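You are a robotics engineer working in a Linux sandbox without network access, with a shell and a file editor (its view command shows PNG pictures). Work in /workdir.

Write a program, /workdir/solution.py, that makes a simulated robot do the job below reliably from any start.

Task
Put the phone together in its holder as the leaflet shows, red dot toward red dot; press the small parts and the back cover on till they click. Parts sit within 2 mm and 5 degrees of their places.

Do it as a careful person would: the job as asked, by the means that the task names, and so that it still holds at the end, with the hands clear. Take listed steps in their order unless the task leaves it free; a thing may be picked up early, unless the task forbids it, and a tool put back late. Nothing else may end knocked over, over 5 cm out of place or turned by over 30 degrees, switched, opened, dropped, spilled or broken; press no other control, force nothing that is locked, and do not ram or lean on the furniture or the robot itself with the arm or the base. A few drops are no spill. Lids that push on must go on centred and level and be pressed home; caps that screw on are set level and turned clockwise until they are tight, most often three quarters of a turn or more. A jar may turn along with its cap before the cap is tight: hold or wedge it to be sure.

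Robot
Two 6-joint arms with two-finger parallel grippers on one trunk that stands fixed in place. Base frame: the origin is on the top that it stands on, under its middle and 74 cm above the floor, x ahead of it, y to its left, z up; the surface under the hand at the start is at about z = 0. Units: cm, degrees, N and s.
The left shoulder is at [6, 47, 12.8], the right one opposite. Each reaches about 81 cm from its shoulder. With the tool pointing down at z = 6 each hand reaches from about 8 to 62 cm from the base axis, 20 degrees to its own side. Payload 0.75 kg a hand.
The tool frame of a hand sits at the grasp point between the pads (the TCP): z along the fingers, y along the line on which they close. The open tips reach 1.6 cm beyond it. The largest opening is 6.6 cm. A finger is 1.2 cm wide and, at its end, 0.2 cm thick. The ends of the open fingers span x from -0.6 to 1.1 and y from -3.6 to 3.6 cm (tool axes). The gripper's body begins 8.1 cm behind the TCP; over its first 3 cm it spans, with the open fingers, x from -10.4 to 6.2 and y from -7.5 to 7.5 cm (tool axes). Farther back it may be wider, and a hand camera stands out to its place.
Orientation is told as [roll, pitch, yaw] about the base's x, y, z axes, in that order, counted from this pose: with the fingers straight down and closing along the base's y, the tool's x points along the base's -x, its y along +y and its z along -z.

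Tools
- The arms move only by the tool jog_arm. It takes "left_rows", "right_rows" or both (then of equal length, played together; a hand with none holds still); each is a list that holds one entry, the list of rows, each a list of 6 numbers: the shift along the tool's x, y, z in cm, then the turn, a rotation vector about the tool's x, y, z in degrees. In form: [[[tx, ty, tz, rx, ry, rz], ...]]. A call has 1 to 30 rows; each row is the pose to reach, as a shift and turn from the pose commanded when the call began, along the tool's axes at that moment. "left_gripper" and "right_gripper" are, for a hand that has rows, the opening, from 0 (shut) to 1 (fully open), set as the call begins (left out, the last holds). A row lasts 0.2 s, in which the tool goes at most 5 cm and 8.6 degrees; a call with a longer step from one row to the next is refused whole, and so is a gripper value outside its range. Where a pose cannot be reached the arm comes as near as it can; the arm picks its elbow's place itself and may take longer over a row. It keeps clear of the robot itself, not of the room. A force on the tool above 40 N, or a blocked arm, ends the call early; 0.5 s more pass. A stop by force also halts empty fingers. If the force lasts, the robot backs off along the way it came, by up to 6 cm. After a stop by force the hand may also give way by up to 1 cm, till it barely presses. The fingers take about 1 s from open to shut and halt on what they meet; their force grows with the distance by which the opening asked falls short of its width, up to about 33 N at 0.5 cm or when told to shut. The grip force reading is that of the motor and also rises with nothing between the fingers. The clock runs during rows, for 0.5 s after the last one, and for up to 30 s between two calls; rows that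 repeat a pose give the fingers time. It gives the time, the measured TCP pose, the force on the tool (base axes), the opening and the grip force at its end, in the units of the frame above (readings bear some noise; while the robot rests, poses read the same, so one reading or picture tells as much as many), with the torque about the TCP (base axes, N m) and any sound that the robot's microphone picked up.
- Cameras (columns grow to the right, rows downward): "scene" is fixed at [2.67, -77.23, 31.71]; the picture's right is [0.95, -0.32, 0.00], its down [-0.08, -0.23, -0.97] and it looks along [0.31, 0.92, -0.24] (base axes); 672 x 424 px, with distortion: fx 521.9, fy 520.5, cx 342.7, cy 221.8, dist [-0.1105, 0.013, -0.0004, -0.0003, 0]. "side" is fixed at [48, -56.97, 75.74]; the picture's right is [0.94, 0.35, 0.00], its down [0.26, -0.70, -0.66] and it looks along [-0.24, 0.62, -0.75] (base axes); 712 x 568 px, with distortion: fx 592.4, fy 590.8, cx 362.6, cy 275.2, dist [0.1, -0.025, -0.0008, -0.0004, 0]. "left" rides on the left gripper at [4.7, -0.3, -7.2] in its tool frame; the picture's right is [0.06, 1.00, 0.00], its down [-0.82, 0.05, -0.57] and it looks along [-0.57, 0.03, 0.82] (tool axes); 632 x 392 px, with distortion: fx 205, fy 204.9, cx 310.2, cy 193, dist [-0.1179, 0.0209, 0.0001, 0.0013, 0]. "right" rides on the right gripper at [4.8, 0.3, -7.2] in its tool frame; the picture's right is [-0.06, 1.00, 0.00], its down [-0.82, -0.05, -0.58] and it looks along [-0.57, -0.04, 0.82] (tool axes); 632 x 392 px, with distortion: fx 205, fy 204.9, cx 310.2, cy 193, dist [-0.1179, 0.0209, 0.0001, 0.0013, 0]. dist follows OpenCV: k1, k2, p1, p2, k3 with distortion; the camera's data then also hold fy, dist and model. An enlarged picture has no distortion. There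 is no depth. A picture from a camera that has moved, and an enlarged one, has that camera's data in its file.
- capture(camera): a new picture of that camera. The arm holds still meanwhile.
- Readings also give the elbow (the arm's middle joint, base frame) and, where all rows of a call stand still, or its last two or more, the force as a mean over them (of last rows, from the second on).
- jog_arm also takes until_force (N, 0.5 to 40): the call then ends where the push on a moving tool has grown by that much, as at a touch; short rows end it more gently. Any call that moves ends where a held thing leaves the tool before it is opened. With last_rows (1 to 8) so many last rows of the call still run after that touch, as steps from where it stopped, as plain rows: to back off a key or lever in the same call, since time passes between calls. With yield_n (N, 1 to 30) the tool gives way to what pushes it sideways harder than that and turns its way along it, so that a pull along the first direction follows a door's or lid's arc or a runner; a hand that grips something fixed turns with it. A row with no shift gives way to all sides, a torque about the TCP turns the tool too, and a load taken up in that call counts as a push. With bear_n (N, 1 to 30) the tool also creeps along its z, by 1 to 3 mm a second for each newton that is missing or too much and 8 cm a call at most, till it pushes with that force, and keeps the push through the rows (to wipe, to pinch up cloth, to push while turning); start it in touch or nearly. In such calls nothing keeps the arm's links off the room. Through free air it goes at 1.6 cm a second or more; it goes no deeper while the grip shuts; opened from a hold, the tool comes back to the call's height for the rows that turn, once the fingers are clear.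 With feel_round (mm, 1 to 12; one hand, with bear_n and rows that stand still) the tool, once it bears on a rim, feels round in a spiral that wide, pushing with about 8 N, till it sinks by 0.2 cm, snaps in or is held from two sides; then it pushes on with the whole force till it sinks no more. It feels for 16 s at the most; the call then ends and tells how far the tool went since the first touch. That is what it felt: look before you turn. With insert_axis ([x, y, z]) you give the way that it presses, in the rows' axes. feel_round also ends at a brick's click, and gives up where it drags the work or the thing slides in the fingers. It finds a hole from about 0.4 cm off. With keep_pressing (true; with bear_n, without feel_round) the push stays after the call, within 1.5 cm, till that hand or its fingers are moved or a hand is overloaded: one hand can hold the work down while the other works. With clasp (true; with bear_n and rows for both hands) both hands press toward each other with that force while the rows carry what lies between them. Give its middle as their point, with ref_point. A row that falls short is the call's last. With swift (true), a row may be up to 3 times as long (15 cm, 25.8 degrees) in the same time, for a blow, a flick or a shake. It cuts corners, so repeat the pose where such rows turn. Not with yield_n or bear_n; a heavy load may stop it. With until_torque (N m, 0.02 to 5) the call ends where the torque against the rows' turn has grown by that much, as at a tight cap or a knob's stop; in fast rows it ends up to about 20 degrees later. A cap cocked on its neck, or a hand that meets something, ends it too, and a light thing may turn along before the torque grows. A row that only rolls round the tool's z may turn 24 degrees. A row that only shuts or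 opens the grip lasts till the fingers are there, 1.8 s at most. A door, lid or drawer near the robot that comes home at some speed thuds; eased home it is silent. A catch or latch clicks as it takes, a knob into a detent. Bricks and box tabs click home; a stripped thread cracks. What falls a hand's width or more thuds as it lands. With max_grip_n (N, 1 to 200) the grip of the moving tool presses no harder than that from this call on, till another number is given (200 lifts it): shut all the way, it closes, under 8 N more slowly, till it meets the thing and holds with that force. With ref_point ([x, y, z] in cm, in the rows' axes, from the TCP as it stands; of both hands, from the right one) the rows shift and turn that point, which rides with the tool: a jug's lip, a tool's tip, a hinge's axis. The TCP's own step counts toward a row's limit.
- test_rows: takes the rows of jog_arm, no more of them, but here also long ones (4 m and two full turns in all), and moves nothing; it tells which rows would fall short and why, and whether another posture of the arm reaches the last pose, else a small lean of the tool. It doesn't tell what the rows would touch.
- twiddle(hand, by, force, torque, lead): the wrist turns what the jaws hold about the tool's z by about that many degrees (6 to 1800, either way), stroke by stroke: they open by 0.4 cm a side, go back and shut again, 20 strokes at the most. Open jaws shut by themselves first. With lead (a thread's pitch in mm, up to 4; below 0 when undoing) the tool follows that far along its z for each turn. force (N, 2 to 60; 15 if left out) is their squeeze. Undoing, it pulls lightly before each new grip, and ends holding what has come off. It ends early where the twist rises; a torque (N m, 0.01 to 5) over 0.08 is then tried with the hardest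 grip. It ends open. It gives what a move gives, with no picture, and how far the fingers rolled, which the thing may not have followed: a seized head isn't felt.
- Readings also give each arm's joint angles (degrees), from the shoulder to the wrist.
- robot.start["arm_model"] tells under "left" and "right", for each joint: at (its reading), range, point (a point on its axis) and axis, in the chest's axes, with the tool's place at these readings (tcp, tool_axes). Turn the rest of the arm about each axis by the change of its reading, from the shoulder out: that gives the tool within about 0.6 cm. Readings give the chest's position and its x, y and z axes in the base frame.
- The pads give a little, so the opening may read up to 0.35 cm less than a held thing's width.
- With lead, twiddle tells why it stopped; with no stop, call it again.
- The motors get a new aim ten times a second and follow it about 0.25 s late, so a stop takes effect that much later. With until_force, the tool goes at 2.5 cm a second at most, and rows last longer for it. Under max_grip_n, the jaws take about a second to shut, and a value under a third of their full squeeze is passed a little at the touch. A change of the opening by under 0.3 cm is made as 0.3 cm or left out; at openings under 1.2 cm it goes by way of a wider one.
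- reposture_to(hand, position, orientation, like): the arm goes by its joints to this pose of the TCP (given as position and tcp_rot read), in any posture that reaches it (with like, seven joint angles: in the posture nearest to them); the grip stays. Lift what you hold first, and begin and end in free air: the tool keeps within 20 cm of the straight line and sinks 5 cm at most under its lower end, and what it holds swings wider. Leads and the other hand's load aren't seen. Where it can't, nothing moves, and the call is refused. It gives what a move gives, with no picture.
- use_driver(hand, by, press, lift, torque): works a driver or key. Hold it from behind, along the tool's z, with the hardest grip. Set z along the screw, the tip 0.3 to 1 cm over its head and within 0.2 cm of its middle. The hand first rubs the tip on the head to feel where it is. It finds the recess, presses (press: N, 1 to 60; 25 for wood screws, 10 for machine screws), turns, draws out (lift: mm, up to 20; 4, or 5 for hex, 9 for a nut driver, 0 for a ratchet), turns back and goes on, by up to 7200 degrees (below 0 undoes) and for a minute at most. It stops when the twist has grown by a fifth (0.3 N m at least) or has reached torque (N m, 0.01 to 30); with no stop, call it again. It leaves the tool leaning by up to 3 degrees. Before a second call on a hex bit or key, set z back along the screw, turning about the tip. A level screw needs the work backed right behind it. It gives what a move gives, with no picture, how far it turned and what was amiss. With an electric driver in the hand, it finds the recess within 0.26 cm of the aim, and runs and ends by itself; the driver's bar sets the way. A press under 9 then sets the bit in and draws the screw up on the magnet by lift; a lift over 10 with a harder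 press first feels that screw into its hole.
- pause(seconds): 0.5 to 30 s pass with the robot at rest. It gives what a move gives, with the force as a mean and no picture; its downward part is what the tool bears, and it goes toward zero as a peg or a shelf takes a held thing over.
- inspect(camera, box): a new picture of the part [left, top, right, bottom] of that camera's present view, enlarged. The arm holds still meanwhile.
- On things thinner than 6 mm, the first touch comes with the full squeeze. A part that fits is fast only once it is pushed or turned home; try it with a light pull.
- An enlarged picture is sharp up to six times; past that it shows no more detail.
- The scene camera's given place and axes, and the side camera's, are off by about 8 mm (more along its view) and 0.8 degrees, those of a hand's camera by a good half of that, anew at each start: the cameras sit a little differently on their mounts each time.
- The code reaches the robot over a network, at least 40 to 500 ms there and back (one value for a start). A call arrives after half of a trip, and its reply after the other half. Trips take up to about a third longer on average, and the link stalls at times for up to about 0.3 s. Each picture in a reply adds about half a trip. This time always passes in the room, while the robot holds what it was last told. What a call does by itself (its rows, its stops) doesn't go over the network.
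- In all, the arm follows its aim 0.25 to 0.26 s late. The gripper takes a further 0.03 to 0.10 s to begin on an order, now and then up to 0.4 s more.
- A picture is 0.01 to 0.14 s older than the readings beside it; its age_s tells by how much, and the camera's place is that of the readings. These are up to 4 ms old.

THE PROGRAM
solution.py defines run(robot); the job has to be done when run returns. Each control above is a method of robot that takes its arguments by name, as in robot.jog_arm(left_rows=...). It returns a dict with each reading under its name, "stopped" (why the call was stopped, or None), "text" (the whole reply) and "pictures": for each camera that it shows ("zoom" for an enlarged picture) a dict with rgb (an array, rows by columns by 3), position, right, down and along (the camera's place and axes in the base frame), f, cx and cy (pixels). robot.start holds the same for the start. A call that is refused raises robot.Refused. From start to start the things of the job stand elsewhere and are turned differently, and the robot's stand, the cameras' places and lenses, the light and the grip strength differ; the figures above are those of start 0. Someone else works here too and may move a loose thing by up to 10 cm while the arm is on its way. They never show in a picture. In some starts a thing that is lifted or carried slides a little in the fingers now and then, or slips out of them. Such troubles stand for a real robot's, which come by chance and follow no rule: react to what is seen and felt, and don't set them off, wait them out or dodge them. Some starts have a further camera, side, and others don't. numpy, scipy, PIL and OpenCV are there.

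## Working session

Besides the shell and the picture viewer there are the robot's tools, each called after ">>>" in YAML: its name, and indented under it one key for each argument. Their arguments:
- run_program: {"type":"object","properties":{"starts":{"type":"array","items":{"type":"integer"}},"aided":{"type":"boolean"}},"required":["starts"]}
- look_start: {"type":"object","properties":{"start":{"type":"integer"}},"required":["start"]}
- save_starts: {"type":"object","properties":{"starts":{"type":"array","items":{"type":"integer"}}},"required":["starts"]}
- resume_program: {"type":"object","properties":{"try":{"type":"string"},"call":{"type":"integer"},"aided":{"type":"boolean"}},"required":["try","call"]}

Start 0 reads:
time_s: 0.0
left_position: [37.3, 18.68, 21.48]
left_tcp_rot: [0.8, 0.9, -0.3]
left_contact_force: [0.7, -0.3, 0.3]
left_torque: [-0.01, -0.02, -0.03]
left_opening: 6.61
left_gripper_force: 0.0
left_joint angles: [42.1, 13.2, 0.0, 75.3, 0.1, 92.8, 41.8]
left_elbow: [15.41, 38.5, 40.71]
right_position: [32.23, -14.21, 21.51]
right_tcp_rot: [-0.9, 0.8, 0.3]
right_contact_force: [0.7, 0.1, 0.4]
right_torque: [0.02, -0.01, 0.03]
right_opening: 6.61
right_gripper_force: 0.0
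right_joint angles: [51.3, 12.7, 0.0, 75.9, 0.0, 92.6, 51.0]
right_elbow: [13.79, -37.29, 40.81]
chest position: [0.03, -0.01, 12.79]
chest axes: [[1.0, -0.0002, 0.0], [0.0002, 1.0, 0.0], [0.0, 0.0, 1.0]]
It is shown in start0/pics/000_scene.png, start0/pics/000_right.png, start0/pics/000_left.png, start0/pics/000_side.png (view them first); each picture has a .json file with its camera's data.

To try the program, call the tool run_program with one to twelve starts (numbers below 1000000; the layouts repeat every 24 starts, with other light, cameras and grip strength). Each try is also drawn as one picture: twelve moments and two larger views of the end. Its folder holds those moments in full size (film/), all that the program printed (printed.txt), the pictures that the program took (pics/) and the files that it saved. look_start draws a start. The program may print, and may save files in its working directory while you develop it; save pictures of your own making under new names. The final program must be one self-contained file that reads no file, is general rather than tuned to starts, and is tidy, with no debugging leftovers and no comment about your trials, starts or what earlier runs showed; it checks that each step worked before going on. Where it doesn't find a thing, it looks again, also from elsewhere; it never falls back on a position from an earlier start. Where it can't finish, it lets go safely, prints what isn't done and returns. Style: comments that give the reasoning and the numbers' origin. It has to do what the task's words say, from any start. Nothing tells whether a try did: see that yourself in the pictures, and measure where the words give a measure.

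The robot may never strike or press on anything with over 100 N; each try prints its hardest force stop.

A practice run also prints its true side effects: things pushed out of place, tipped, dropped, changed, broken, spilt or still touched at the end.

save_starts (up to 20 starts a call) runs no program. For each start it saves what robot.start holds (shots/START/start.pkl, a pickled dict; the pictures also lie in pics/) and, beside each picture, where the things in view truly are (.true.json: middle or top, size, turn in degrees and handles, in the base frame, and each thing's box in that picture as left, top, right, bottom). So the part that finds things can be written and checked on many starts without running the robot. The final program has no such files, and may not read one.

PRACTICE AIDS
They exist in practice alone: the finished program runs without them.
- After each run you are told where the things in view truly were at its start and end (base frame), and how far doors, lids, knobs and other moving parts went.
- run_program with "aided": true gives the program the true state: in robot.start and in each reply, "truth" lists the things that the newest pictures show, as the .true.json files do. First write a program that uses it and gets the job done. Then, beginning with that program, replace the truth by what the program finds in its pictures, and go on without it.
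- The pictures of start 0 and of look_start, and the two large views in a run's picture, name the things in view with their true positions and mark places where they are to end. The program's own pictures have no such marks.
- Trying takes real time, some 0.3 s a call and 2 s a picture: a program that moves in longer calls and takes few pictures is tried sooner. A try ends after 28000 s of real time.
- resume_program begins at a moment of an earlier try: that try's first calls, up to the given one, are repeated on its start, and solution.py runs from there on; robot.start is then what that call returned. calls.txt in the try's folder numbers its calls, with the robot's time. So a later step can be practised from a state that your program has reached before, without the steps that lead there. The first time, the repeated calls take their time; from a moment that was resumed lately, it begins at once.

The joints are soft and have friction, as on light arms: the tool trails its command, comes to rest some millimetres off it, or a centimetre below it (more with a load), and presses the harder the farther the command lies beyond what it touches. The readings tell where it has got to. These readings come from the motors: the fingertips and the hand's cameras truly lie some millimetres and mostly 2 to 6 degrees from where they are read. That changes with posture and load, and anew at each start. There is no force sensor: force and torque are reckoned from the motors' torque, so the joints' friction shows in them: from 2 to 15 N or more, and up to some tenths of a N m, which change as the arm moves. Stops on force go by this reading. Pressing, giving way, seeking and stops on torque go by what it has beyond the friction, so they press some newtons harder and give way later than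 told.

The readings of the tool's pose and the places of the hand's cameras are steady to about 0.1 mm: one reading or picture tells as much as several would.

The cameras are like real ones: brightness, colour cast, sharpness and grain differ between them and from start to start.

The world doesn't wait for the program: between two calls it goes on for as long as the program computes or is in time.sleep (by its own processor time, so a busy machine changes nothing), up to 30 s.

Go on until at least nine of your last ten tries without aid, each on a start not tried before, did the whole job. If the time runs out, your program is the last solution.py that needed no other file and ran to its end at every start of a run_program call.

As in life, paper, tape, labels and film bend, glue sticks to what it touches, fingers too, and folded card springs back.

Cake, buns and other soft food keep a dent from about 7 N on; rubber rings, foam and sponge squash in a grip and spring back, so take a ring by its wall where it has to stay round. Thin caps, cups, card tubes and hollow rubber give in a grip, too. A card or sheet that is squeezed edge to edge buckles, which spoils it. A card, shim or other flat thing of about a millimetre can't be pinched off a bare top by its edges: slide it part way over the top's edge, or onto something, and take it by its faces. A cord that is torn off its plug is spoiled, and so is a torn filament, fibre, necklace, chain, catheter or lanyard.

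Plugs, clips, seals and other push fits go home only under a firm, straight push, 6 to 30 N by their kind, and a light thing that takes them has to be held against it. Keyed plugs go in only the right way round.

```bash
cd /workdir; ls -laR . | head -60; nproc; free -g; python3 -c "import cv2, numpy, scipy; print(cv2.__version__, numpy.__version__, scipy.__version__)"; cat start0/pics/*.json
```

```text
.:
total 16
drwxr-xr-x  4 agent agent 4096 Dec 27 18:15 .
drwxr-xr-x 22 root  root  4096 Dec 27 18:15 ..
drwxr-xr-x  2 agent agent 4096 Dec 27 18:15 pics
drwxr-xr-x  3 agent agent 4096 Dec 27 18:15 start0

./pics:
total 8
drwxr-xr-x 2 agent agent 4096 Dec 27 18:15 .
drwxr-xr-x 4 agent agent 4096 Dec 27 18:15 ..

./start0:
total 12
drwxr-xr-x 3 agent agent 4096 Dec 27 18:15 .
drwxr-xr-x 4 agent agent 4096 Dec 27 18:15 ..
drwxr-xr-x 2 agent agent 4096 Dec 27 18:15 pics

./start0/pics:
total 1592
drwxr-xr-x 2 agent agent   4096 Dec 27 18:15 .
drwxr-xr-x 3 agent agent   4096 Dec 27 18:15 ..
-rw-r--r-- 1 agent agent    270 Jan  1  1970 000_left.json
-rw-r--r-- 1 agent agent 299883 Jan  1  1970 000_left.png
-rw-r--r-- 1 agent agent    275 Jan  1  1970 000_right.json
-rw-r--r-- 1 agent agent 309645 Jan  1  1970 000_right.png
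-rw-r--r-- 1 agent agent    272 Jan  1  1970 000_scene.json
-rw-r--r-- 1 agent agent 394871 Jan  1  1970 000_scene.png
-rw-r--r-- 1 agent agent    270 Jan  1  1970 000_side.json
-rw-r--r-- 1 agent agent 590493 Jan  1  1970 000_side.png
2
               total        used        free      shared  buff/cache   available
Mem:               3           0           3           0           0           3
Swap:              0           0           0
4.12.0 2.3.5 1.16.1
{"position": [32.8, 18.25, 28.77], "right": [-0.0544, 0.9985, 0.0132], "down": [0.8257, 0.0375, 0.563], "along": [0.5615, 0.0415, -0.8264], "f": 205.0, "cx": 310.2, "cy": 193.0, "fy": 204.9, "dist": [-0.1179, 0.0209, 0.0001, 0.0013, 0], "model": "radial", "age_s": 0.02}{"position": [27.45, -13.92, 28.78], "right": [0.0552, 0.9983, -0.0184], "down": [0.8235, -0.035, 0.5662], "along": [0.5646, -0.0464, -0.8241], "f": 205.0, "cx": 310.2, "cy": 193.0, "fy": 204.9, "dist": [-0.1179, 0.0209, 0.0001, 0.0013, 0], "model": "radial", "age_s": 0.048}{"position": [2.67, -77.23, 31.71], "right": [0.948, -0.3183, 0.0], "down": [-0.0776, -0.2313, -0.9698], "along": [0.3086, 0.9194, -0.244], "f": 521.9, "cx": 342.7, "cy": 221.8, "fy": 520.5, "dist": [-0.1105, 0.013, -0.0004, -0.0003, 0], "model": "radial", "age_s": 0.094}{"position": [48.0, -56.97, 75.74], "right": [0.9351, 0.3543, 0.0], "down": [0.2647, -0.6986, -0.6647], "along": [-0.2355, 0.6216, -0.7471], "f": 592.4, "cx": 362.6, "cy": 275.2, "fy": 590.8, "dist": [0.1, -0.025, -0.0008, -0.0004, 0], "model": "radial", "age_s": 0.121}
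```

View /workdir/start0/pics/000_scene.png

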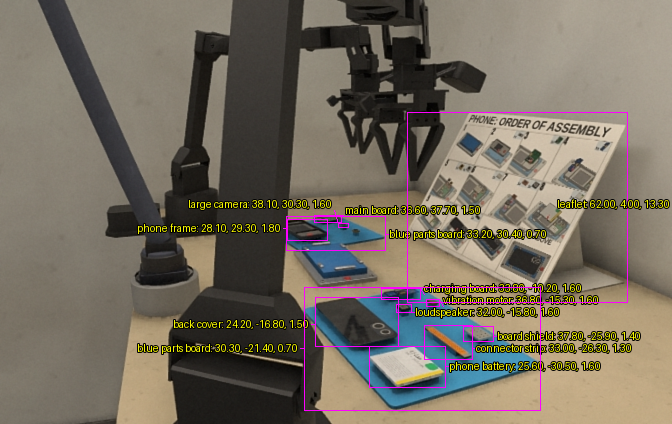

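View /workdir/start0/pics/000_right.png

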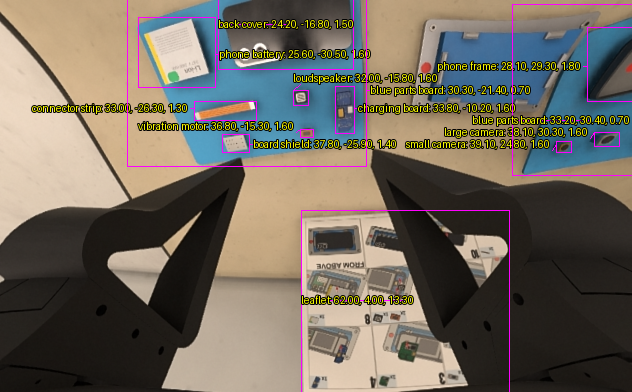

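View /workdir/start0/pics/000_left.png

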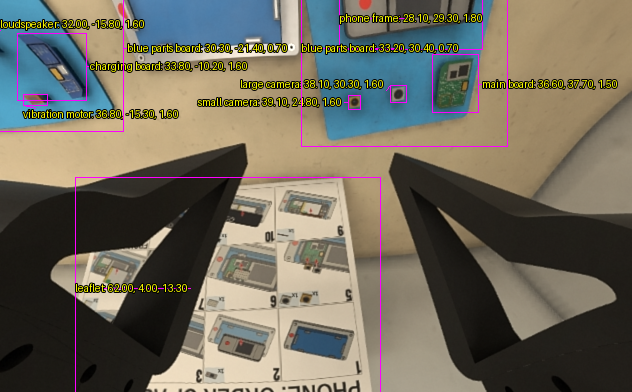

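View /workdir/start0/pics/000_side.png

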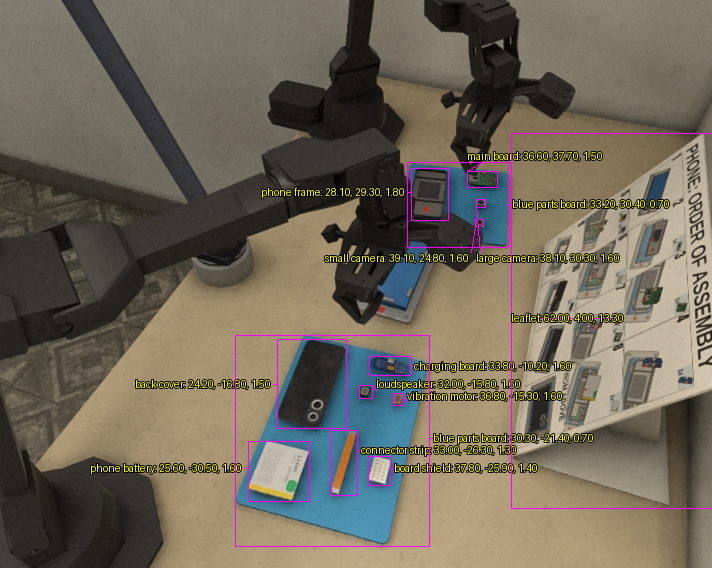

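>>> save_starts:
  starts: [0,1,2,3,4,5,6,7,8,9,10,11]

```text
shots/0: start.pkl, pics/000_scene.true.json, pics/000_right.true.json, pics/000_left.true.json, pics/000_side.true.json
shots/1: start.pkl, pics/000_scene.true.json, pics/000_right.true.json, pics/000_left.true.json, pics/000_side.true.json
shots/2: start.pkl, pics/000_scene.true.json, pics/000_right.true.json, pics/000_left.true.json, pics/000_side.true.json
shots/3: start.pkl, pics/000_scene.true.json, pics/000_right.true.json, pics/000_left.true.json, pics/000_side.true.json
shots/4: start.pkl, pics/000_scene.true.json, pics/000_right.true.json, pics/000_left.true.json, pics/000_side.true.json
shots/5: start.pkl, pics/000_scene.true.json, pics/000_right.true.json, pics/000_left.true.json, pics/000_side.true.json
shots/6: start.pkl, pics/000_scene.true.json, pics/000_right.true.json, pics/000_left.true.json, pics/000_side.true.json
shots/7: start.pkl, pics/000_scene.true.json, pics/000_right.true.json, pics/000_left.true.json, pics/000_side.true.json
shots/8: start.pkl, pics/000_scene.true.json, pics/000_right.true.json, pics/000_left.true.json, pics/000_side.true.json
shots/9: start.pkl, pics/000_scene.true.json, pics/000_right.true.json, pics/000_left.true.json, pics/000_side.true.json
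shots/10: start.pkl, pics/000_scene.true.json, pics/000_right.true.json, pics/000_left.true.json, pics/000_side.true.json
shots/11: start.pkl, pics/000_scene.true.json, pics/000_right.true.json, pics/000_left.true.json, pics/000_side.true.json
```

>>> save_starts:
  starts: [12,13,14,15,16,17,18,19,20,21,22,23]

```text
shots/12: start.pkl, pics/000_scene.true.json, pics/000_right.true.json, pics/000_left.true.json, pics/000_side.true.json
shots/13: start.pkl, pics/000_scene.true.json, pics/000_right.true.json, pics/000_left.true.json, pics/000_side.true.json
shots/14: start.pkl, pics/000_scene.true.json, pics/000_right.true.json, pics/000_left.true.json, pics/000_side.true.json
shots/15: start.pkl, pics/000_scene.true.json, pics/000_right.true.json, pics/000_left.true.json, pics/000_side.true.json
shots/16: start.pkl, pics/000_scene.true.json, pics/000_right.true.json, pics/000_left.true.json, pics/000_side.true.json
shots/17: start.pkl, pics/000_scene.true.json, pics/000_right.true.json, pics/000_left.true.json, pics/000_side.true.json
shots/18: start.pkl, pics/000_scene.true.json, pics/000_right.true.json, pics/000_left.true.json, pics/000_side.true.json
shots/19: start.pkl, pics/000_scene.true.json, pics/000_right.true.json, pics/000_left.true.json, pics/000_side.true.json
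shots/20: start.pkl, pics/000_scene.true.json, pics/000_right.true.json, pics/000_left.true.json, pics/000_side.true.json
shots/21: start.pkl, pics/000_scene.true.json, pics/000_right.true.json, pics/000_left.true.json, pics/000_side.true.json
shots/22: start.pkl, pics/000_scene.true.json, pics/000_right.true.json, pics/000_left.true.json, pics/000_side.true.json
shots/23: start.pkl, pics/000_scene.true.json, pics/000_right.true.json, pics/000_left.true.json, pics/000_side.true.json
```

```bash
cd /workdir; ls -R shots/0; cat shots/0/pics/000_side.true.json; echo; cat shots/0/pics/000_right.true.json; python3 -c "
import pickle
d=pickle.load(open('shots/0/start.pkl','rb'))
for k,v in d.items():
    if k=='pictures':
        for c,p in v.items(): print(c,{a:(b if a!='rgb' else b.shape) for a,b in p.items()})
    else: print(k,repr(v))
"
```

```text
shots/0:
pics
start.pkl

shots/0/pics:
000_left.json
000_left.png
000_left.true.json
000_right.json
000_right.png
000_right.true.json
000_scene.json
000_scene.png
000_scene.true.json
000_side.json
000_side.png
000_side.true.json
{"time_s": 0.0, "things": [{"name": "phone frame", "centre": [28.1, 29.3, 1.8], "size": [14.0, 6.4, 0.8], "yaw": -79.0, "tilt": 0, "foot_top_z": [1.4, 2.3], "box": [411, 168, 448, 220]}, {"name": "main board", "centre": [36.6, 37.7, 1.5], "size": [4.3, 5.9, 0.3], "yaw": -79.0, "tilt": 0, "foot_top_z": [1.4, 1.7], "box": [467, 171, 497, 187]}, {"name": "charging board", "centre": [33.8, -10.2, 1.6], "size": [2.1, 5.9, 0.4], "yaw": -84.0, "tilt": 0, "foot_top_z": [1.4, 1.8], "box": [369, 356, 410, 375]}, {"name": "phone battery", "centre": [25.6, -30.5, 1.6], "size": [6.5, 5.9, 0.4], "yaw": -84.0, "tilt": 0, "foot_top_z": [1.4, 1.8], "box": [248, 441, 309, 501]}, {"name": "large camera", "centre": [38.1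, 30.3, 1.6], "size": [1.6, 1.6, 0.4], "yaw": -79.0, "tilt": 0, "foot_top_z": [1.4, 1.8], "box": [476, 199, 485, 207]}, {"name": "small camera", "centre": [39.1, 24.8, 1.6], "size": [1.3, 1.3, 0.4], "yaw": -79.0, "tilt": 0, "foot_top_z": [1.4, 1.8], "box": [475, 219, 483, 226]}, {"name": "loudspeaker", "centre": [32.0, -15.8, 1.6], "size": [1.6, 1.5, 0.4], "yaw": -84.0, "tilt": 0, "foot_top_z": [1.4, 1.8], "box": [359, 385, 372, 398]}, {"name": "vibration motor", "centre": [36.8, -15.3, 1.6], "size": [1.6, 1.0, 0.3], "yaw": -84.0, "tilt": 0, "foot_top_z": [1.4, 1.7], "box": [393, 393, 403, 405]}, {"name": "board shield", "centre": [37.8, -25.9, 1.4], "size": [3.2, 2.2, 0.3], "yaw": -84.0, "tilt": 0, "foot_top_z": [1.3, 1.5], "box": [368, 456, 390, 485]}, {"name": "connector strip", "centre": [33.0, -26.3, 1.3], "size": [8.7, 1.0, 0.3], "yaw": -84.0, "tilt": 0, "foot_top_z": [1.2, 1.5], "box": [331, 430, 357, 495]}, {"name": "back cover", "centre": [24.2, -16.8, 1.5], "size": [14.0, 6.4, 0.3], "yaw": -84.0, "tilt": 0, "foot_top_z": [1.3, 1.6], "box": [277, 339, 346, 428]}, {"name": "blue parts board", "centre": [30.3, -21.4, 0.7], "size": [27.0, 20.0, 1.4], "yaw": -84.0, "tilt": 0, "foot_top_z": [0.0, 1.4], "box": [235, 335, 429, 546]}, {"name": "blue parts board", "centre": [33.2, 30.4, 0.7], "size": [21.0, 20.0, 1.4], "yaw": -79.0, "tilt": 0, "foot_top_z": [0.0, 1.4], "box": [407, 162, 508, 247]}, {"name": "leaflet", "centre": [62.0, 4.0, 13.3], "size": [42.0, 19.3, 26.5], "yaw": -87.0, "tilt": 0, "foot_top_z": [0.0, 26.5], "box": [511, 133, 730, 508]}]}
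{"time_s": 0.0, "things": [{"name": "phone frame", "centre": [28.1, 29.3, 1.8], "size": [14.0, 6.4, 0.8], "yaw": -79.0, "tilt": 0, "foot_top_z": [1.4, 2.3], "box": [587, 27, 660, 101]}, {"name": "main board", "centre": [36.6, 37.7, 1.5], "size": [4.3, 5.9, 0.3], "yaw": -79.0, "tilt": 0, "foot_top_z": [1.4, 1.7]}, {"name": "charging board", "centre": [33.8, -10.2, 1.6], "size": [2.1, 5.9, 0.4], "yaw": -84.0, "tilt": 0, "foot_top_z": [1.4, 1.8], "box": [335, 86, 354, 133]}, {"name": "phone battery", "centre": [25.6, -30.5, 1.6], "size": [6.5, 5.9, 0.4], "yaw": -84.0, "tilt": 0, "foot_top_z": [1.4, 1.8], "box": [138, 17, 215, 87]}, {"name": "large camera", "centre": [38.1, 30.3, 1.6], "size": [1.6, 1.6, 0.4], "yaw": -79.0, "tilt": 0, "foot_top_z": [1.4, 1.8], "box": [594, 132, 619, 146]}, {"name": "small camera", "centre": [39.1, 24.8, 1.6], "size": [1.3, 1.3, 0.4], "yaw": -79.0, "tilt": 0, "foot_top_z": [1.4, 1.8], "box": [556, 141, 571, 152]}, {"name": "loudspeaker", "centre": [32.0, -15.8, 1.6], "size": [1.6, 1.5, 0.4], "yaw": -84.0, "tilt": 0, "foot_top_z": [1.4, 1.8], "box": [293, 90, 308, 105]}, {"name": "vibration motor", "centre": [36.8, -15.3, 1.6], "size": [1.6, 1.0, 0.3], "yaw": -84.0, "tilt": 0, "foot_top_z": [1.4, 1.7], "box": [300, 129, 313, 137]}, {"name": "board shield", "centre": [37.8, -25.9, 1.4], "size": [3.2, 2.2, 0.3], "yaw": -84.0, "tilt": 0, "foot_top_z": [1.3, 1.5], "box": [222, 134, 249, 152]}, {"name": "connector strip", "centre": [33.0, -26.3, 1.3], "size": [8.7, 1.0, 0.3], "yaw": -84.0, "tilt": 0, "foot_top_z": [1.2, 1.5], "box": [194, 101, 256, 120]}, {"name": "back cover", "centre": [24.2, -16.8, 1.5], "size": [14.0, 6.4, 0.3], "yaw": -84.0, "tilt": 0, "foot_top_z": [1.3, 1.6], "box": [218, -17, 353, 69]}, {"name": "blue parts board", "centre":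 [30.3, -21.4, 0.7], "size": [27.0, 20.0, 1.4], "yaw": -84.0, "tilt": 0, "foot_top_z": [0.0, 1.4], "box": [127, -17, 366, 166]}, {"name": "blue parts board", "centre": [33.2, 30.4, 0.7], "size": [21.0, 20.0, 1.4], "yaw": -79.0, "tilt": 0, "foot_top_z": [0.0, 1.4], "box": [512, 4, 666, 175]}, {"name": "leaflet", "centre": [62.0, 4.0, 13.3], "size": [42.0, 19.3, 26.5], "yaw": -87.0, "tilt": 0, "foot_top_z": [0.0, 26.5], "box": [301, 210, 509, 395]}]}stopped None
text 'time_s: 0.0\nleft_position: [37.3, 18.68, 21.48]\nleft_tcp_rot: [0.8, 0.9, -0.3]\nleft_contact_force: [0.7, -0.3, 0.3]\nleft_torque: [-0.01, -0.02, -0.03]\nleft_opening: 6.61\nleft_gripper_force: 0.0\nleft_joint angles: [42.1, 13.2, 0.0, 75.3, 0.1, 92.8, 41.8]\nleft_elbow: [15.41, 38.5, 40.71]\nright_position: [32.23, -14.21, 21.51]\nright_tcp_rot: [-0.9, 0.8, 0.3]\nright_contact_force: [0.7, 0.1, 0.4]\nright_torque: [0.02, -0.01, 0.03]\nright_opening: 6.61\nright_gripper_force: 0.0\nright_joint angles: [51.3, 12.7, 0.0, 75.9, 0.0, 92.6, 51.0]\nright_elbow: [13.79, -37.29, 40.81]\nchest position: [0.03, -0.01, 12.79]\nchest axes: [[1.0, -0.0002, 0.0], [0.0002, 1.0, 0.0], [0.0, 0.0, 1.0]]'
time_s 0.0
left_position [37.3, 18.68, 21.48]
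left_tcp_rot [0.8, 0.9, -0.3]
left_contact_force [0.7, -0.3, 0.3]
left_torque [-0.01, -0.02, -0.03]
left_opening 6.61
left_gripper_force 0.0
left_joint angles [42.1, 13.2, 0.0, 75.3, 0.1, 92.8, 41.8]
left_elbow [15.41, 38.5, 40.71]
right_position [32.23, -14.21, 21.51]
right_tcp_rot [-0.9, 0.8, 0.3]
right_contact_force [0.7, 0.1, 0.4]
right_torque [0.02, -0.01, 0.03]
right_opening 6.61
right_gripper_force 0.0
right_joint angles [51.3, 12.7, 0.0, 75.9, 0.0, 92.6, 51.0]
right_elbow [13.79, -37.29, 40.81]
chest position [0.03, -0.01, 12.79]
chest axes [[1.0, -0.0002, 0.0], [0.0002, 1.0, 0.0], [0.0, 0.0, 1.0]]
scene {'position': array([  2.67, -77.23,  31.71]), 'right': array([ 0.948 , -0.3183,  0.    ]), 'down': array([-0.0776, -0.2313, -0.9698]), 'along': array([ 0.3086,  0.9194, -0.244 ]), 'f': 521.9, 'cx': 342.7, 'cy': 221.8, 'fy': 520.5, 'dist': array([-0.1105,  0.013 , -0.0004, -0.0003,  0.    ]), 'model': 'radial', 'age_s': 0.094, 'rgb': (424, 672, 3)}
right {'position': array([ 27.45, -13.92,  28.78]), 'right': array([ 0.0552,  0.9983, -0.0184]), 'down': array([ 0.8235, -0.035 ,  0.5662]), 'along': array([ 0.5646, -0.0464, -0.8241]), 'f': 205.0, 'cx': 310.2, 'cy': 193.0, 'fy': 204.9, 'dist': array([-1.179e-01,  2.090e-02,  1.000e-04,  1.300e-03,  0.000e+00]), 'model': 'radial', 'age_s': 0.048, 'rgb': (392, 632, 3)}
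left {'position': array([32.8 , 18.25, 28.77]), 'right': array([-0.0544,  0.9985,  0.0132]), 'down': array([0.8257, 0.0375, 0.563 ]), 'along': array([ 0.5615,  0.0415, -0.8264]), 'f': 205.0, 'cx': 310.2, 'cy': 193.0, 'fy': 204.9, 'dist': array([-1.179e-01,  2.090e-02,  1.000e-04,  1.300e-03,  0.000e+00]), 'model': 'radial', 'age_s': 0.02, 'rgb': (392, 632, 3)}
side {'position': array([ 48.  , -56.97,  75.74]), 'right': array([0.9351, 0.3543, 0.    ]), 'down': array([ 0.2647, -0.6986, -0.6647]), 'along': array([-0.2355,  0.6216, -0.7471]), 'f': 592.4, 'cx': 362.6, 'cy': 275.2, 'fy': 590.8, 'dist': array([ 0.1   , -0.025 , -0.0008, -0.0004,  0.    ]), 'model': 'radial', 'age_s': 0.121, 'rgb': (568, 712, 3)}
arm_model {'left': {'at': [42.09, 13.19, 0.0, 75.26, 0.07, 92.82, 41.79], 'range': [[-175.0, 175.0], [-104.0, 70.0], [0.0, 0.0], [2.0, 178.0], [-175.0, 175.0], [-105.0, 126.0], [-175.0, 175.0]], 'point': [[6.0, 47.0, -4.8], [6.0, 47.0, 0.0], [6.0, 47.0, 0.0], [15.38, 38.52, 27.85], [30.22, 25.12, 28.39], [37.64, 18.42, 28.66], [37.46, 18.57, 18.19]], 'axis': [[0.0, 0.0, -1.0], [0.6703, 0.7421, 0.0], [0.0, 0.0, 0.0], [0.6703, 0.7421, 0.0], [-0.7418, 0.6701, -0.0271], [0.6703, 0.7421, -0.0012], [0.0172, -0.014, 0.9998]], 'slides': [False, False, False, False, False, False, False], 'tcp': [37.3, 18.7, 8.7], 'tool_axes': [[-0.9999, 0.0044, 0.0165], [0.0046, 0.9999, 0.0139], [-0.0164, 0.014, -0.9998]]}, 'right': {'at': [51.33, 12.74, 0.0, 75.89, 0.03, 92.6, 50.98], 'range': [[-175.0, 175.0], [-104.0, 70.0], [0.0, 0.0], [2.0, 178.0], [-175.0, 175.0], [-105.0, 126.0], [-175.0, 175.0]], 'point': [[6.0, -47.0, -4.8], [6.0, -47.0, 0.0], [6.0, -47.0, 0.0], [13.76, -37.3, 27.95], [26.26, -21.69, 28.43], [32.5, -13.89, 28.67], [32.36, -14.06, 18.2]], 'axis': [[0.0, 0.0, 1.0], [-0.7807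, 0.6249, 0.0], [0.0, 0.0, 0.0], [-0.7807, 0.6249, 0.0], [0.6247, 0.7805, 0.024], [-0.7808, 0.6248, 0.0006], [-0.0138, -0.0164, -0.9998]], 'slides': [False, False, False, False, False, False, False], 'tcp': [32.23, -14.21, 8.7], 'tool_axes': [[-0.9999, -0.0052, 0.0131], [-0.0054, 0.9999, -0.0163], [-0.013, -0.0163, -0.9998]]}}
```

```bash
cd /workdir; mkdir -p dev; cat > dev/m0.py <<'E'
import pickle, json, glob, numpy as np, cv2
for s in range(24):
    d=pickle.load(open(f'shots/{s}/start.pkl','rb'))
    th={}
    for f in glob.glob(f'shots/{s}/pics/*.true.json'):
        for t in json.load(open(f))['things']:
            th[(t['name'],tuple(t['centre']))]=t
    print('---',s,list(d['pictures']),d['left_position'],d['right_position'],d['left_tcp_rot'],d['chest position'])
    for k in sorted(th): t=th[k]; print('    ',t['name'],t['centre'],t['size'],t['yaw'],t['foot_top_z'], [x for x in t if x not in('name','centre','size','yaw','tilt','foot_top_z','box')] or '')
E
python3 dev/m0.py > dev/m0.txt; grep -- --- dev/m0.txt; sed -n 1,75p dev/m0.txt
```

```text
--- 0 ['scene', 'right', 'left', 'side'] [37.3, 18.68, 21.48] [32.23, -14.21, 21.51] [0.8, 0.9, -0.3] [0.03, -0.01, 12.79]
--- 1 ['scene', 'right', 'left', 'side'] [34.26, 8.43, 21.32] [28.09, -21.58, 31.02] [1.1, 0.8, -0.3] [0.0, -0.0, 12.8]
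--- 2 ['scene', 'right', 'left', 'side'] [34.55, 7.03, 21.36] [35.79, -21.44, 21.56] [1.1, 0.8, -0.4] [0.01, -0.0, 12.81]
--- 3 ['scene', 'right', 'left', 'side'] [34.76, 5.34, 21.3] [30.04, -18.52, 25.35] [1.1, 0.8, -0.6] [0.0, -0.0, 12.8]
--- 4 ['scene', 'right', 'left', 'side'] [28.23, 6.24, 27.18] [35.96, -28.88, 21.62] [1.1, 0.6, -0.4] [0.02, -0.01, 12.8]
--- 5 ['scene', 'right', 'left', 'side'] [33.83, 10.03, 21.4] [30.73, -17.26, 24.38] [1.0, 0.9, -0.5] [-0.0, 0.0, 12.78]
--- 6 ['scene', 'right', 'left', 'side'] [28.35, 5.02, 25.81] [34.26, -23.89, 26.36] [1.2, 0.7, -0.5] [0.01, -0.0, 12.8]
--- 7 ['scene', 'right', 'left', 'side'] [33.72, 10.39, 21.42] [30.12, -18.42, 25.47] [1.0, 0.8, -0.3] [0.0, -0.01, 12.8]
--- 8 ['scene', 'right', 'left', 'side'] [34.38, 7.93, 21.38] [33.13, -25.46, 25.21] [1.1, 0.8, -0.4] [0.0, 0.01, 12.78]
--- 9 ['scene', 'right', 'left', 'side'] [33.57, 10.81, 21.38] [29.25, -20.01, 30.02] [1.0, 0.8, -0.4] [-0.01, 0.0, 12.8]
--- 10 ['scene', 'right', 'left', 'side'] [31.64, 15.65, 24.39] [36.89, -19.45, 21.52] [0.9, 0.8, -0.3] [-0.02, 0.0, 12.8]
--- 11 ['scene', 'right', 'left', 'side'] [34.99, 3.95, 21.3] [44.51, -38.34, 21.53] [1.1, 0.8, -0.5] [0.01, -0.01, 12.83]
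--- 12 ['scene', 'right', 'left', 'side'] [39.55, 24.65, 21.5] [33.38, -10.98, 21.46] [0.7, 1.1, -0.2] [-0.01, -0.01, 12.82]
--- 13 ['scene', 'right', 'left', 'side'] [34.48, 7.33, 21.35] [30.75, -28.32, 26.38] [1.1, 0.8, -0.5] [0.01, 0.0, 12.8]
--- 14 ['scene', 'right', 'left', 'side'] [34.97, 4.57, 21.31] [31.13, -27.96, 28.95] [1.1, 0.8, -0.4] [0.01, -0.01, 12.81]
--- 15 ['scene', 'right', 'left', 'side'] [34.66, 5.98, 21.29] [39.2, -35.05, 25.88] [1.2, 0.8, -0.5] [0.01, -0.02, 12.78]
--- 16 ['scene', 'right', 'left', 'side'] [29.98, 18.86, 26.27] [33.74, -9.8, 21.34] [0.9, 0.7, -0.2] [-0.01, -0.02, 12.79]
--- 17 ['scene', 'right', 'left', 'side'] [34.07, 9.13, 23.96] [37.59, -34.46, 24.69] [1.1, 0.8, -0.3] [-0.01, -0.01, 12.81]
--- 18 ['scene', 'right', 'left', 'side'] [36.21, 20.91, 21.55] [33.33, -11.13, 21.44] [0.8, 0.7, -0.2] [-0.0, -0.01, 12.79]
--- 19 ['scene', 'right', 'left', 'side'] [28.74, 0.16, 21.34] [31.75, -27.27, 29.39] [1.1, 0.6, -0.5] [0.01, 0.02, 12.8]
--- 20 ['scene', 'right', 'left', 'side'] [34.57, 6.96, 21.39] [35.12, -22.59, 24.57] [1.0, 0.7, -0.4] [-0.0, -0.0, 12.8]
--- 21 ['scene', 'right', 'left', 'side'] [35.03, 3.95, 21.32] [29.31, -19.87, 30.55] [1.1, 0.8, -0.4] [0.01, -0.01, 12.8]
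--- 22 ['scene', 'right', 'left', 'side'] [30.09, 18.61, 28.49] [32.21, -14.17, 21.54] [0.9, 0.8, -0.2] [-0.01, 0.0, 12.8]
--- 23 ['scene', 'right', 'left', 'side'] [34.14, 8.69, 21.4] [41.19, -26.92, 21.51] [1.0, 0.8, -0.5] [0.01, -0.02, 12.82]
--- 0 ['scene', 'right', 'left', 'side'] [37.3, 18.68, 21.48] [32.23, -14.21, 21.51] [0.8, 0.9, -0.3] [0.03, -0.01, 12.79]
     back cover [24.2, -16.8, 1.5] [14.0, 6.4, 0.3] -84.0 [1.3, 1.6] 
     blue parts board [30.3, -21.4, 0.7] [27.0, 20.0, 1.4] -84.0 [0.0, 1.4] 
     blue parts board [33.2, 30.4, 0.7] [21.0, 20.0, 1.4] -79.0 [0.0, 1.4] 
     board shield [37.8, -25.9, 1.4] [3.2, 2.2, 0.3] -84.0 [1.3, 1.5] 
     charging board [33.8, -10.2, 1.6] [2.1, 5.9, 0.4] -84.0 [1.4, 1.8] 
     connector strip [33.0, -26.3, 1.3] [8.7, 1.0, 0.3] -84.0 [1.2, 1.5] 
     large camera [38.1, 30.3, 1.6] [1.6, 1.6, 0.4] -79.0 [1.4, 1.8] 
     leaflet [62.0, 4.0, 13.3] [42.0, 19.3, 26.5] -87.0 [0.0, 26.5] 
     loudspeaker [32.0, -15.8, 1.6] [1.6, 1.5, 0.4] -84.0 [1.4, 1.8] 
     main board [36.6, 37.7, 1.5] [4.3, 5.9, 0.3] -79.0 [1.4, 1.7] 
     phone battery [25.6, -30.5, 1.6] [6.5, 5.9, 0.4] -84.0 [1.4, 1.8] 
     phone frame [28.1, 29.3, 1.8] [14.0, 6.4, 0.8] -79.0 [1.4, 2.3] 
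     small camera [39.1, 24.8, 1.6] [1.3, 1.3, 0.4] -79.0 [1.4, 1.8] 
     vibration motor [36.8, -15.3, 1.6] [1.6, 1.0, 0.3] -84.0 [1.4, 1.7] 
--- 1 ['scene', 'right', 'left', 'side'] [34.26, 8.43, 21.32] [28.09, -21.58, 31.02] [1.1, 0.8, -0.3] [0.0, -0.0, 12.8]
     back cover [29.2, -22.3, 1.5] [14.0, 6.4, 0.3] -101.0 [1.3, 1.6] 
     blue parts board [24.0, 27.4, 0.7] [21.0, 20.0, 1.4] -57.0 [0.0, 1.4] 
     blue parts board [33.8, -28.4, 0.7] [27.0, 20.0, 1.4] -101.0 [0.0, 1.4] 
     board shield [39.7, -34.8, 1.4] [3.2, 2.2, 0.3] -101.0 [1.3, 1.5] 
     charging board [40.3, -18.6, 1.6] [2.1, 5.9, 0.4] -101.0 [1.4, 1.8] 
     connector strip [35.0, -33.9, 1.3] [8.7, 1.0, 0.3] -101.0 [1.2, 1.5] 
     large camera [28.6, 29.2, 1.6] [1.6, 1.6, 0.4] -57.0 [1.4, 1.8] 
     leaflet [61.9, -7.0, 13.3] [42.0, 19.3, 26.5] -86.0 [0.0, 26.5] 
     loudspeaker [36.9, -23.5, 1.6] [1.6, 1.5, 0.4] -101.0 [1.4, 1.8] 
     main board [24.4, 35.6, 1.5] [4.3, 5.9, 0.3] -57.0 [1.4, 1.7] 
     phone battery [26.7, -35.9, 1.6] [6.5, 5.9, 0.4] -101.0 [1.4, 1.8] 
     phone frame [19.6, 24.6, 1.8] [14.0, 6.4, 0.8] -57.0 [1.4, 2.3] 
     small camera [31.6, 24.5, 1.6] [1.3, 1.3, 0.4] -57.0 [1.4, 1.8] 
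     vibration motor [41.7, -24.4, 1.6] [1.6, 1.0, 0.3] -101.0 [1.4, 1.7] 
--- 2 ['scene', 'right', 'left', 'side'] [34.55, 7.03, 21.36] [35.79, -21.44, 21.56] [1.1, 0.8, -0.4] [0.01, -0.0, 12.81]
     back cover [21.6, -16.8, 1.5] [14.0, 6.4, 0.3] -115.0 [1.3, 1.6] 
     blue parts board [24.5, -23.8, 0.7] [27.0, 20.0, 1.4] -115.0 [0.0, 1.4] 
     blue parts board [31.0, 26.4, 0.7] [21.0, 20.0, 1.4] -114.0 [0.0, 1.4] 
     board shield [28.7, -31.5, 1.4] [3.2, 2.2, 0.3] -115.0 [1.3, 1.5] 
     charging board [33.2, -15.9, 1.6] [2.1, 5.9, 0.4] -115.0 [1.4, 1.8] 
     connector strip [24.3, -29.5, 1.3] [8.7, 1.0, 0.3] -115.0 [1.2, 1.5] 
     large camera [35.0, 23.6, 1.6] [1.6, 1.6, 0.4] -114.0 [1.4, 1.8] 
     leaflet [58.3, 12.4, 13.3] [42.0, 19.3, 26.5] -95.0 [0.0, 26.5] 
     loudspeaker [28.8, -19.8, 1.6] [1.6, 1.5, 0.4] -115.0 [1.4, 1.8] 
     main board [38.0, 30.5, 1.5] [4.3, 5.9, 0.3] -114.0 [1.4, 1.7] 
     phone battery [15.8, -29.3, 1.6] [6.5, 5.9, 0.4] -115.0 [1.4, 1.8] 
     phone frame [26.2, 28.5, 1.8] [14.0, 6.4, 0.8] -114.0 [1.4, 2.3] 
     small camera [32.7, 18.4, 1.6] [1.3, 1.3, 0.4] -114.0 [1.4, 1.8] 
     vibration motor [33.1, -21.9, 1.6] [1.6, 1.0, 0.3] -115.0 [1.4, 1.7] 
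--- 3 ['scene', 'right', 'left', 'side'] [34.76, 5.34, 21.3] [30.04, -18.52, 25.35] [1.1, 0.8, -0.6] [0.0, -0.0, 12.8]
     back cover [30.8, -25.5, 1.5] [14.0, 6.4, 0.3] -99.0 [1.3, 1.6] 
     blue parts board [33.7, 27.2, 0.7] [21.0, 20.0, 1.4] -73.0 [0.0, 1.4] 
     blue parts board [35.6, -31.5, 0.7] [27.0, 20.0, 1.4] -99.0 [0.0, 1.4] 
     board shield [41.7, -37.7, 1.4] [3.2, 2.2, 0.3] -99.0 [1.3, 1.5] 
     charging board [41.7, -21.5, 1.6] [2.1, 5.9, 0.4] -99.0 [1.4, 1.8] 
     connector strip [37.0, -37.0, 1.3] [8.7, 1.0, 0.3] -99.0 [1.2, 1.5] 
     large camera [38.6, 27.7, 1.6] [1.6, 1.6, 0.4] -73.0 [1.4, 1.8] 
     leaflet [59.8, -0.5, 13.3] [42.0, 19.3, 26.5] -91.0 [0.0, 26.5] 
     loudspeaker [38.6, -26.5, 1.6] [1.6, 1.5, 0.4] -99.0 [1.4, 1.8] 
     main board [36.4, 34.9, 1.5] [4.3, 5.9, 0.3] -73.0 [1.4, 1.7] 
     phone battery [28.8, -39.2, 1.6] [6.5, 5.9, 0.4] -99.0 [1.4, 1.8] 
     phone frame [28.8, 25.7, 1.8] [14.0, 6.4, 0.8] -73.0 [1.4, 2.3] 
     small camera [40.3, 22.3, 1.6] [1.3, 1.3, 0.4] -73.0 [1.4, 1.8] 
     vibration motor [43.3, -27.2, 1.6] [1.6, 1.0, 0.3] -99.0 [1.4, 1.7] 
--- 4 ['scene', 'right', 'left', 'side'] [28.23, 6.24, 27.18] [35.96, -28.88, 21.62] [1.1, 0.6, -0.4] [0.02, -0.01, 12.8]
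     back cover [23.6, -22.1, 1.5] [14.0, 6.4, 0.3] -102.0 [1.3, 1.6] 
     blue parts board [23.8, 26.1, 0.7] [21.0, 20.0, 1.4] -72.0 [0.0, 1.4] 
     blue parts board [28.0, -28.3, 0.7] [27.0, 20.0, 1.4] -102.0 [0.0, 1.4] 
     board shield [33.8, -34.8, 1.4] [3.2, 2.2, 0.3] -102.0 [1.3, 1.5] 
     charging board [34.7, -18.6, 1.6] [2.1, 5.9, 0.4] -102.0 [1.4, 1.8] 
     connector strip [29.1, -33.8, 1.3] [8.7, 1.0, 0.3] -102.0 [1.2, 1.5] 
     large camera [28.7, 26.6, 1.6] [1.6, 1.6, 0.4] -72.0 [1.4, 1.8] 
     leaflet [57.8, -11.7, 13.3] [42.0, 19.3, 26.5] -100.0 [0.0, 26.5] 
     loudspeaker [31.3, -23.4, 1.6] [1.6, 1.5, 0.4] -102.0 [1.4, 1.8] 
     main board [26.4, 33.8, 1.5] [4.3, 5.9, 0.3] -72.0 [1.4, 1.7] 
     phone battery [20.8, -35.6, 1.6] [6.5, 5.9, 0.4] -102.0 [1.4, 1.8] 
     phone frame [18.9, 24.5, 1.8] [14.0, 6.4, 0.8] -72.0 [1.4, 2.3] 
     small camera [30.4, 21.3, 1.6] [1.3, 1.3, 0.4] -72.0 [1.4, 1.8] 
     vibration motor [36.0, -24.4, 1.6] [1.6, 1.0, 0.3] -102.0 [1.4, 1.7] 
```

>>> look_start:
  start: 1

```text
time_s: 0.0
left_position: [34.26, 8.43, 21.32]
left_tcp_rot: [1.1, 0.8, -0.3]
left_contact_force: [-0.3, 0.6, 0.0]
left_torque: [-0.05, 0.0, 0.0]
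left_opening: 6.6
left_gripper_force: 0.0
left_joint angles: [53.8, 26.2, 0.0, 55.8, 0.0, 99.5, 53.4]
left_elbow: [16.99, 32.01, 37.1]
right_position: [28.09, -21.58, 31.02]
right_tcp_rot: [-0.9, 0.8, 0.2]
right_contact_force: [-0.4, -0.3, -0.3]
right_torque: [0.01, -0.02, 0.03]
right_opening: 6.6
right_gripper_force: 0.1
right_joint angles: [49.0, -1.4, 0.0, 75.9, 0.0, 106.8, 48.8]
right_elbow: [9.4, -43.09, 42.9]
chest position: [0.0, -0.0, 12.8]
chest axes: [[1.0, -0.0002, 0.0], [0.0002, 1.0, 0.0], [0.0, 0.0, 1.0]]
pictures: runs/003_start1/pics/000_scene.png, runs/003_start1/pics/000_right.png, runs/003_start1/pics/000_left.png, runs/003_start1/pics/000_side.png
```

```bash
cd /workdir; cat > dev/m1.py <<'E'
import pickle, json, glob, numpy as np, cv2
from PIL import Image
for cam in ['side','scene','left','right']:
  for g in range(2):
    ims=[]
    for s in range(g*12,g*12+12):
        d=pickle.load(open(f'shots/{s}/start.pkl','rb'))
        im=cv2.resize(d['pictures'][cam]['rgb'],(520,400 if cam=='side' else 325),interpolation=cv2.INTER_AREA).copy()
        cv2.putText(im,str(s),(5,25),0,0.9,(255,0,0),2)
        ims.append(im)
    Image.fromarray(np.vstack([np.hstack(ims[i*3:i*3+3]) for i in range(4)])).save(f'dev/mont_{cam}{g}.png')
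E
python3 dev/m1.py
```

```text
(no output)
```

View /workdir/dev/mont_side0.png

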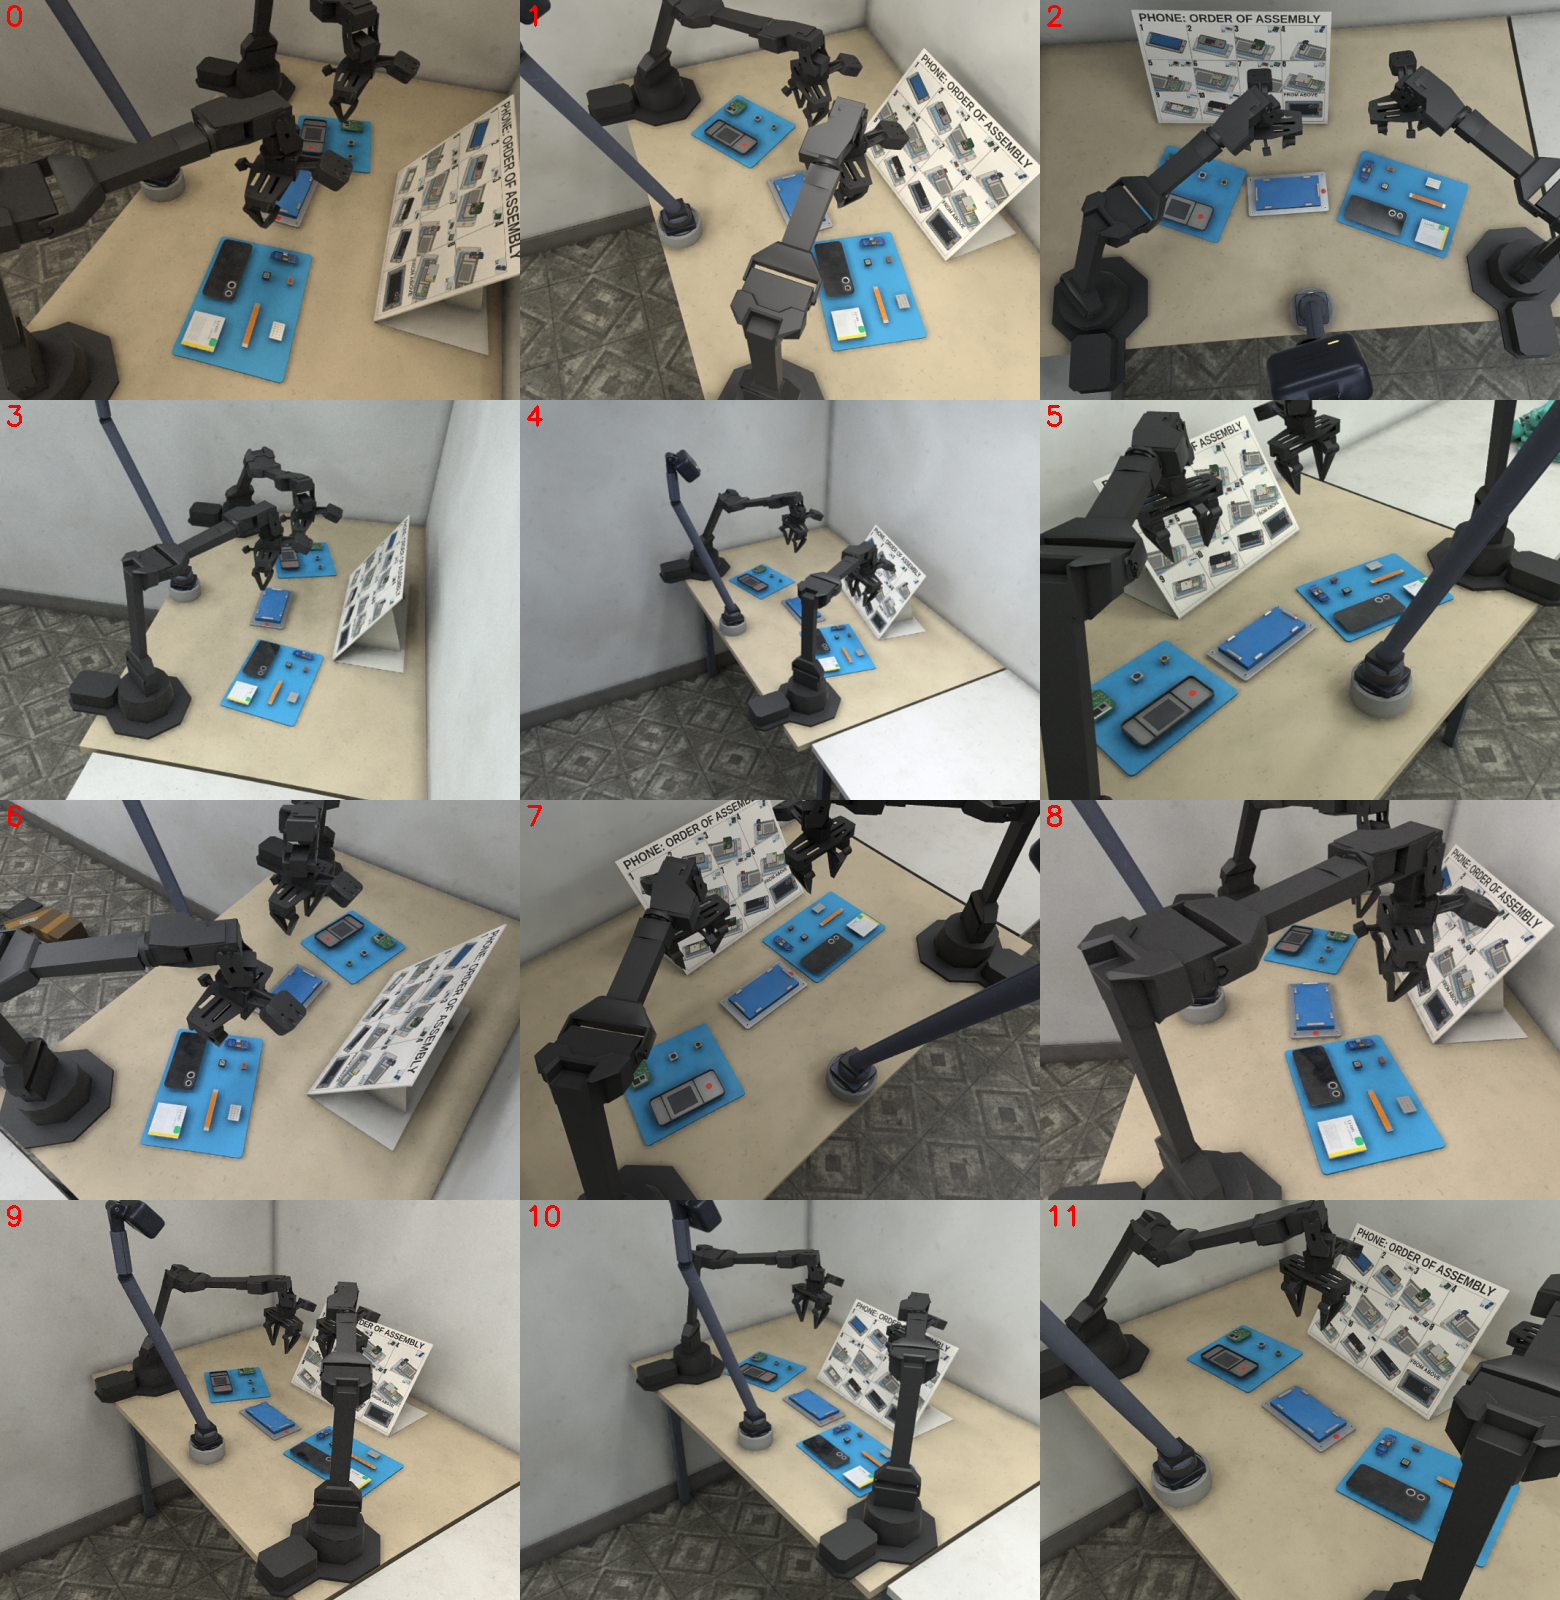

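View /workdir/runs/003_start1/pics/000_left.png

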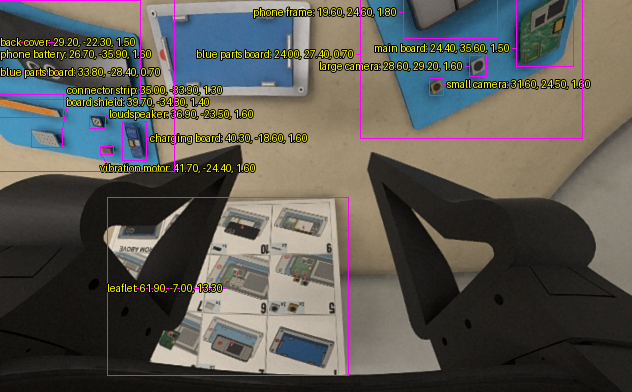

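```bash
cd /workdir; cat > solution.py <<'E'
import numpy as np, pickle
from PIL import Image
def run(robot):
    s=robot.start
    print(s.get('truth'))
    r=robot.jog_arm(left_rows=[[[0,4*i,0,0,0,0] for i in range(1,8)]], right_rows=[[[0,-2*i,0,0,0,0] for i in range(1,8)]])
    print(r['text']); print(r.keys(), r['pictures'].keys())
    r=robot.capture(camera='side'); print(r['text'])
    x0,y0,x1,y1=120,0,410,185
    for name,box in [('all',[120,0,410,185])]+[(f'{i}{j}',[x0+i*135,j*52+20,x0+i*135+150,j*52+20+70]) for j in range(3) for i in range(2)]:
        r=robot.inspect(camera='side',box=box)
        p=r['pictures']['zoom']
        print(name,p['rgb'].shape,{k:v for k,v in p.items() if k!='rgb'}, r['time_s'])
        Image.fromarray(p['rgb']).save(f'leaf_{name}.png')
    r=robot.inspect(camera='side',box=[275,225,405,315])
    Image.fromarray(r['pictures']['zoom']['rgb']).save('holder.png')
    r=robot.inspect(camera='side',box=[405,205,585,370])
    Image.fromarray(r['pictures']['zoom']['rgb']).save('rb.png')
    r=robot.inspect(camera='side',box=[130,195,290,350])
    Image.fromarray(r['pictures']['zoom']['rgb']).save('lb.png')
E
```

```text
(no output)
```

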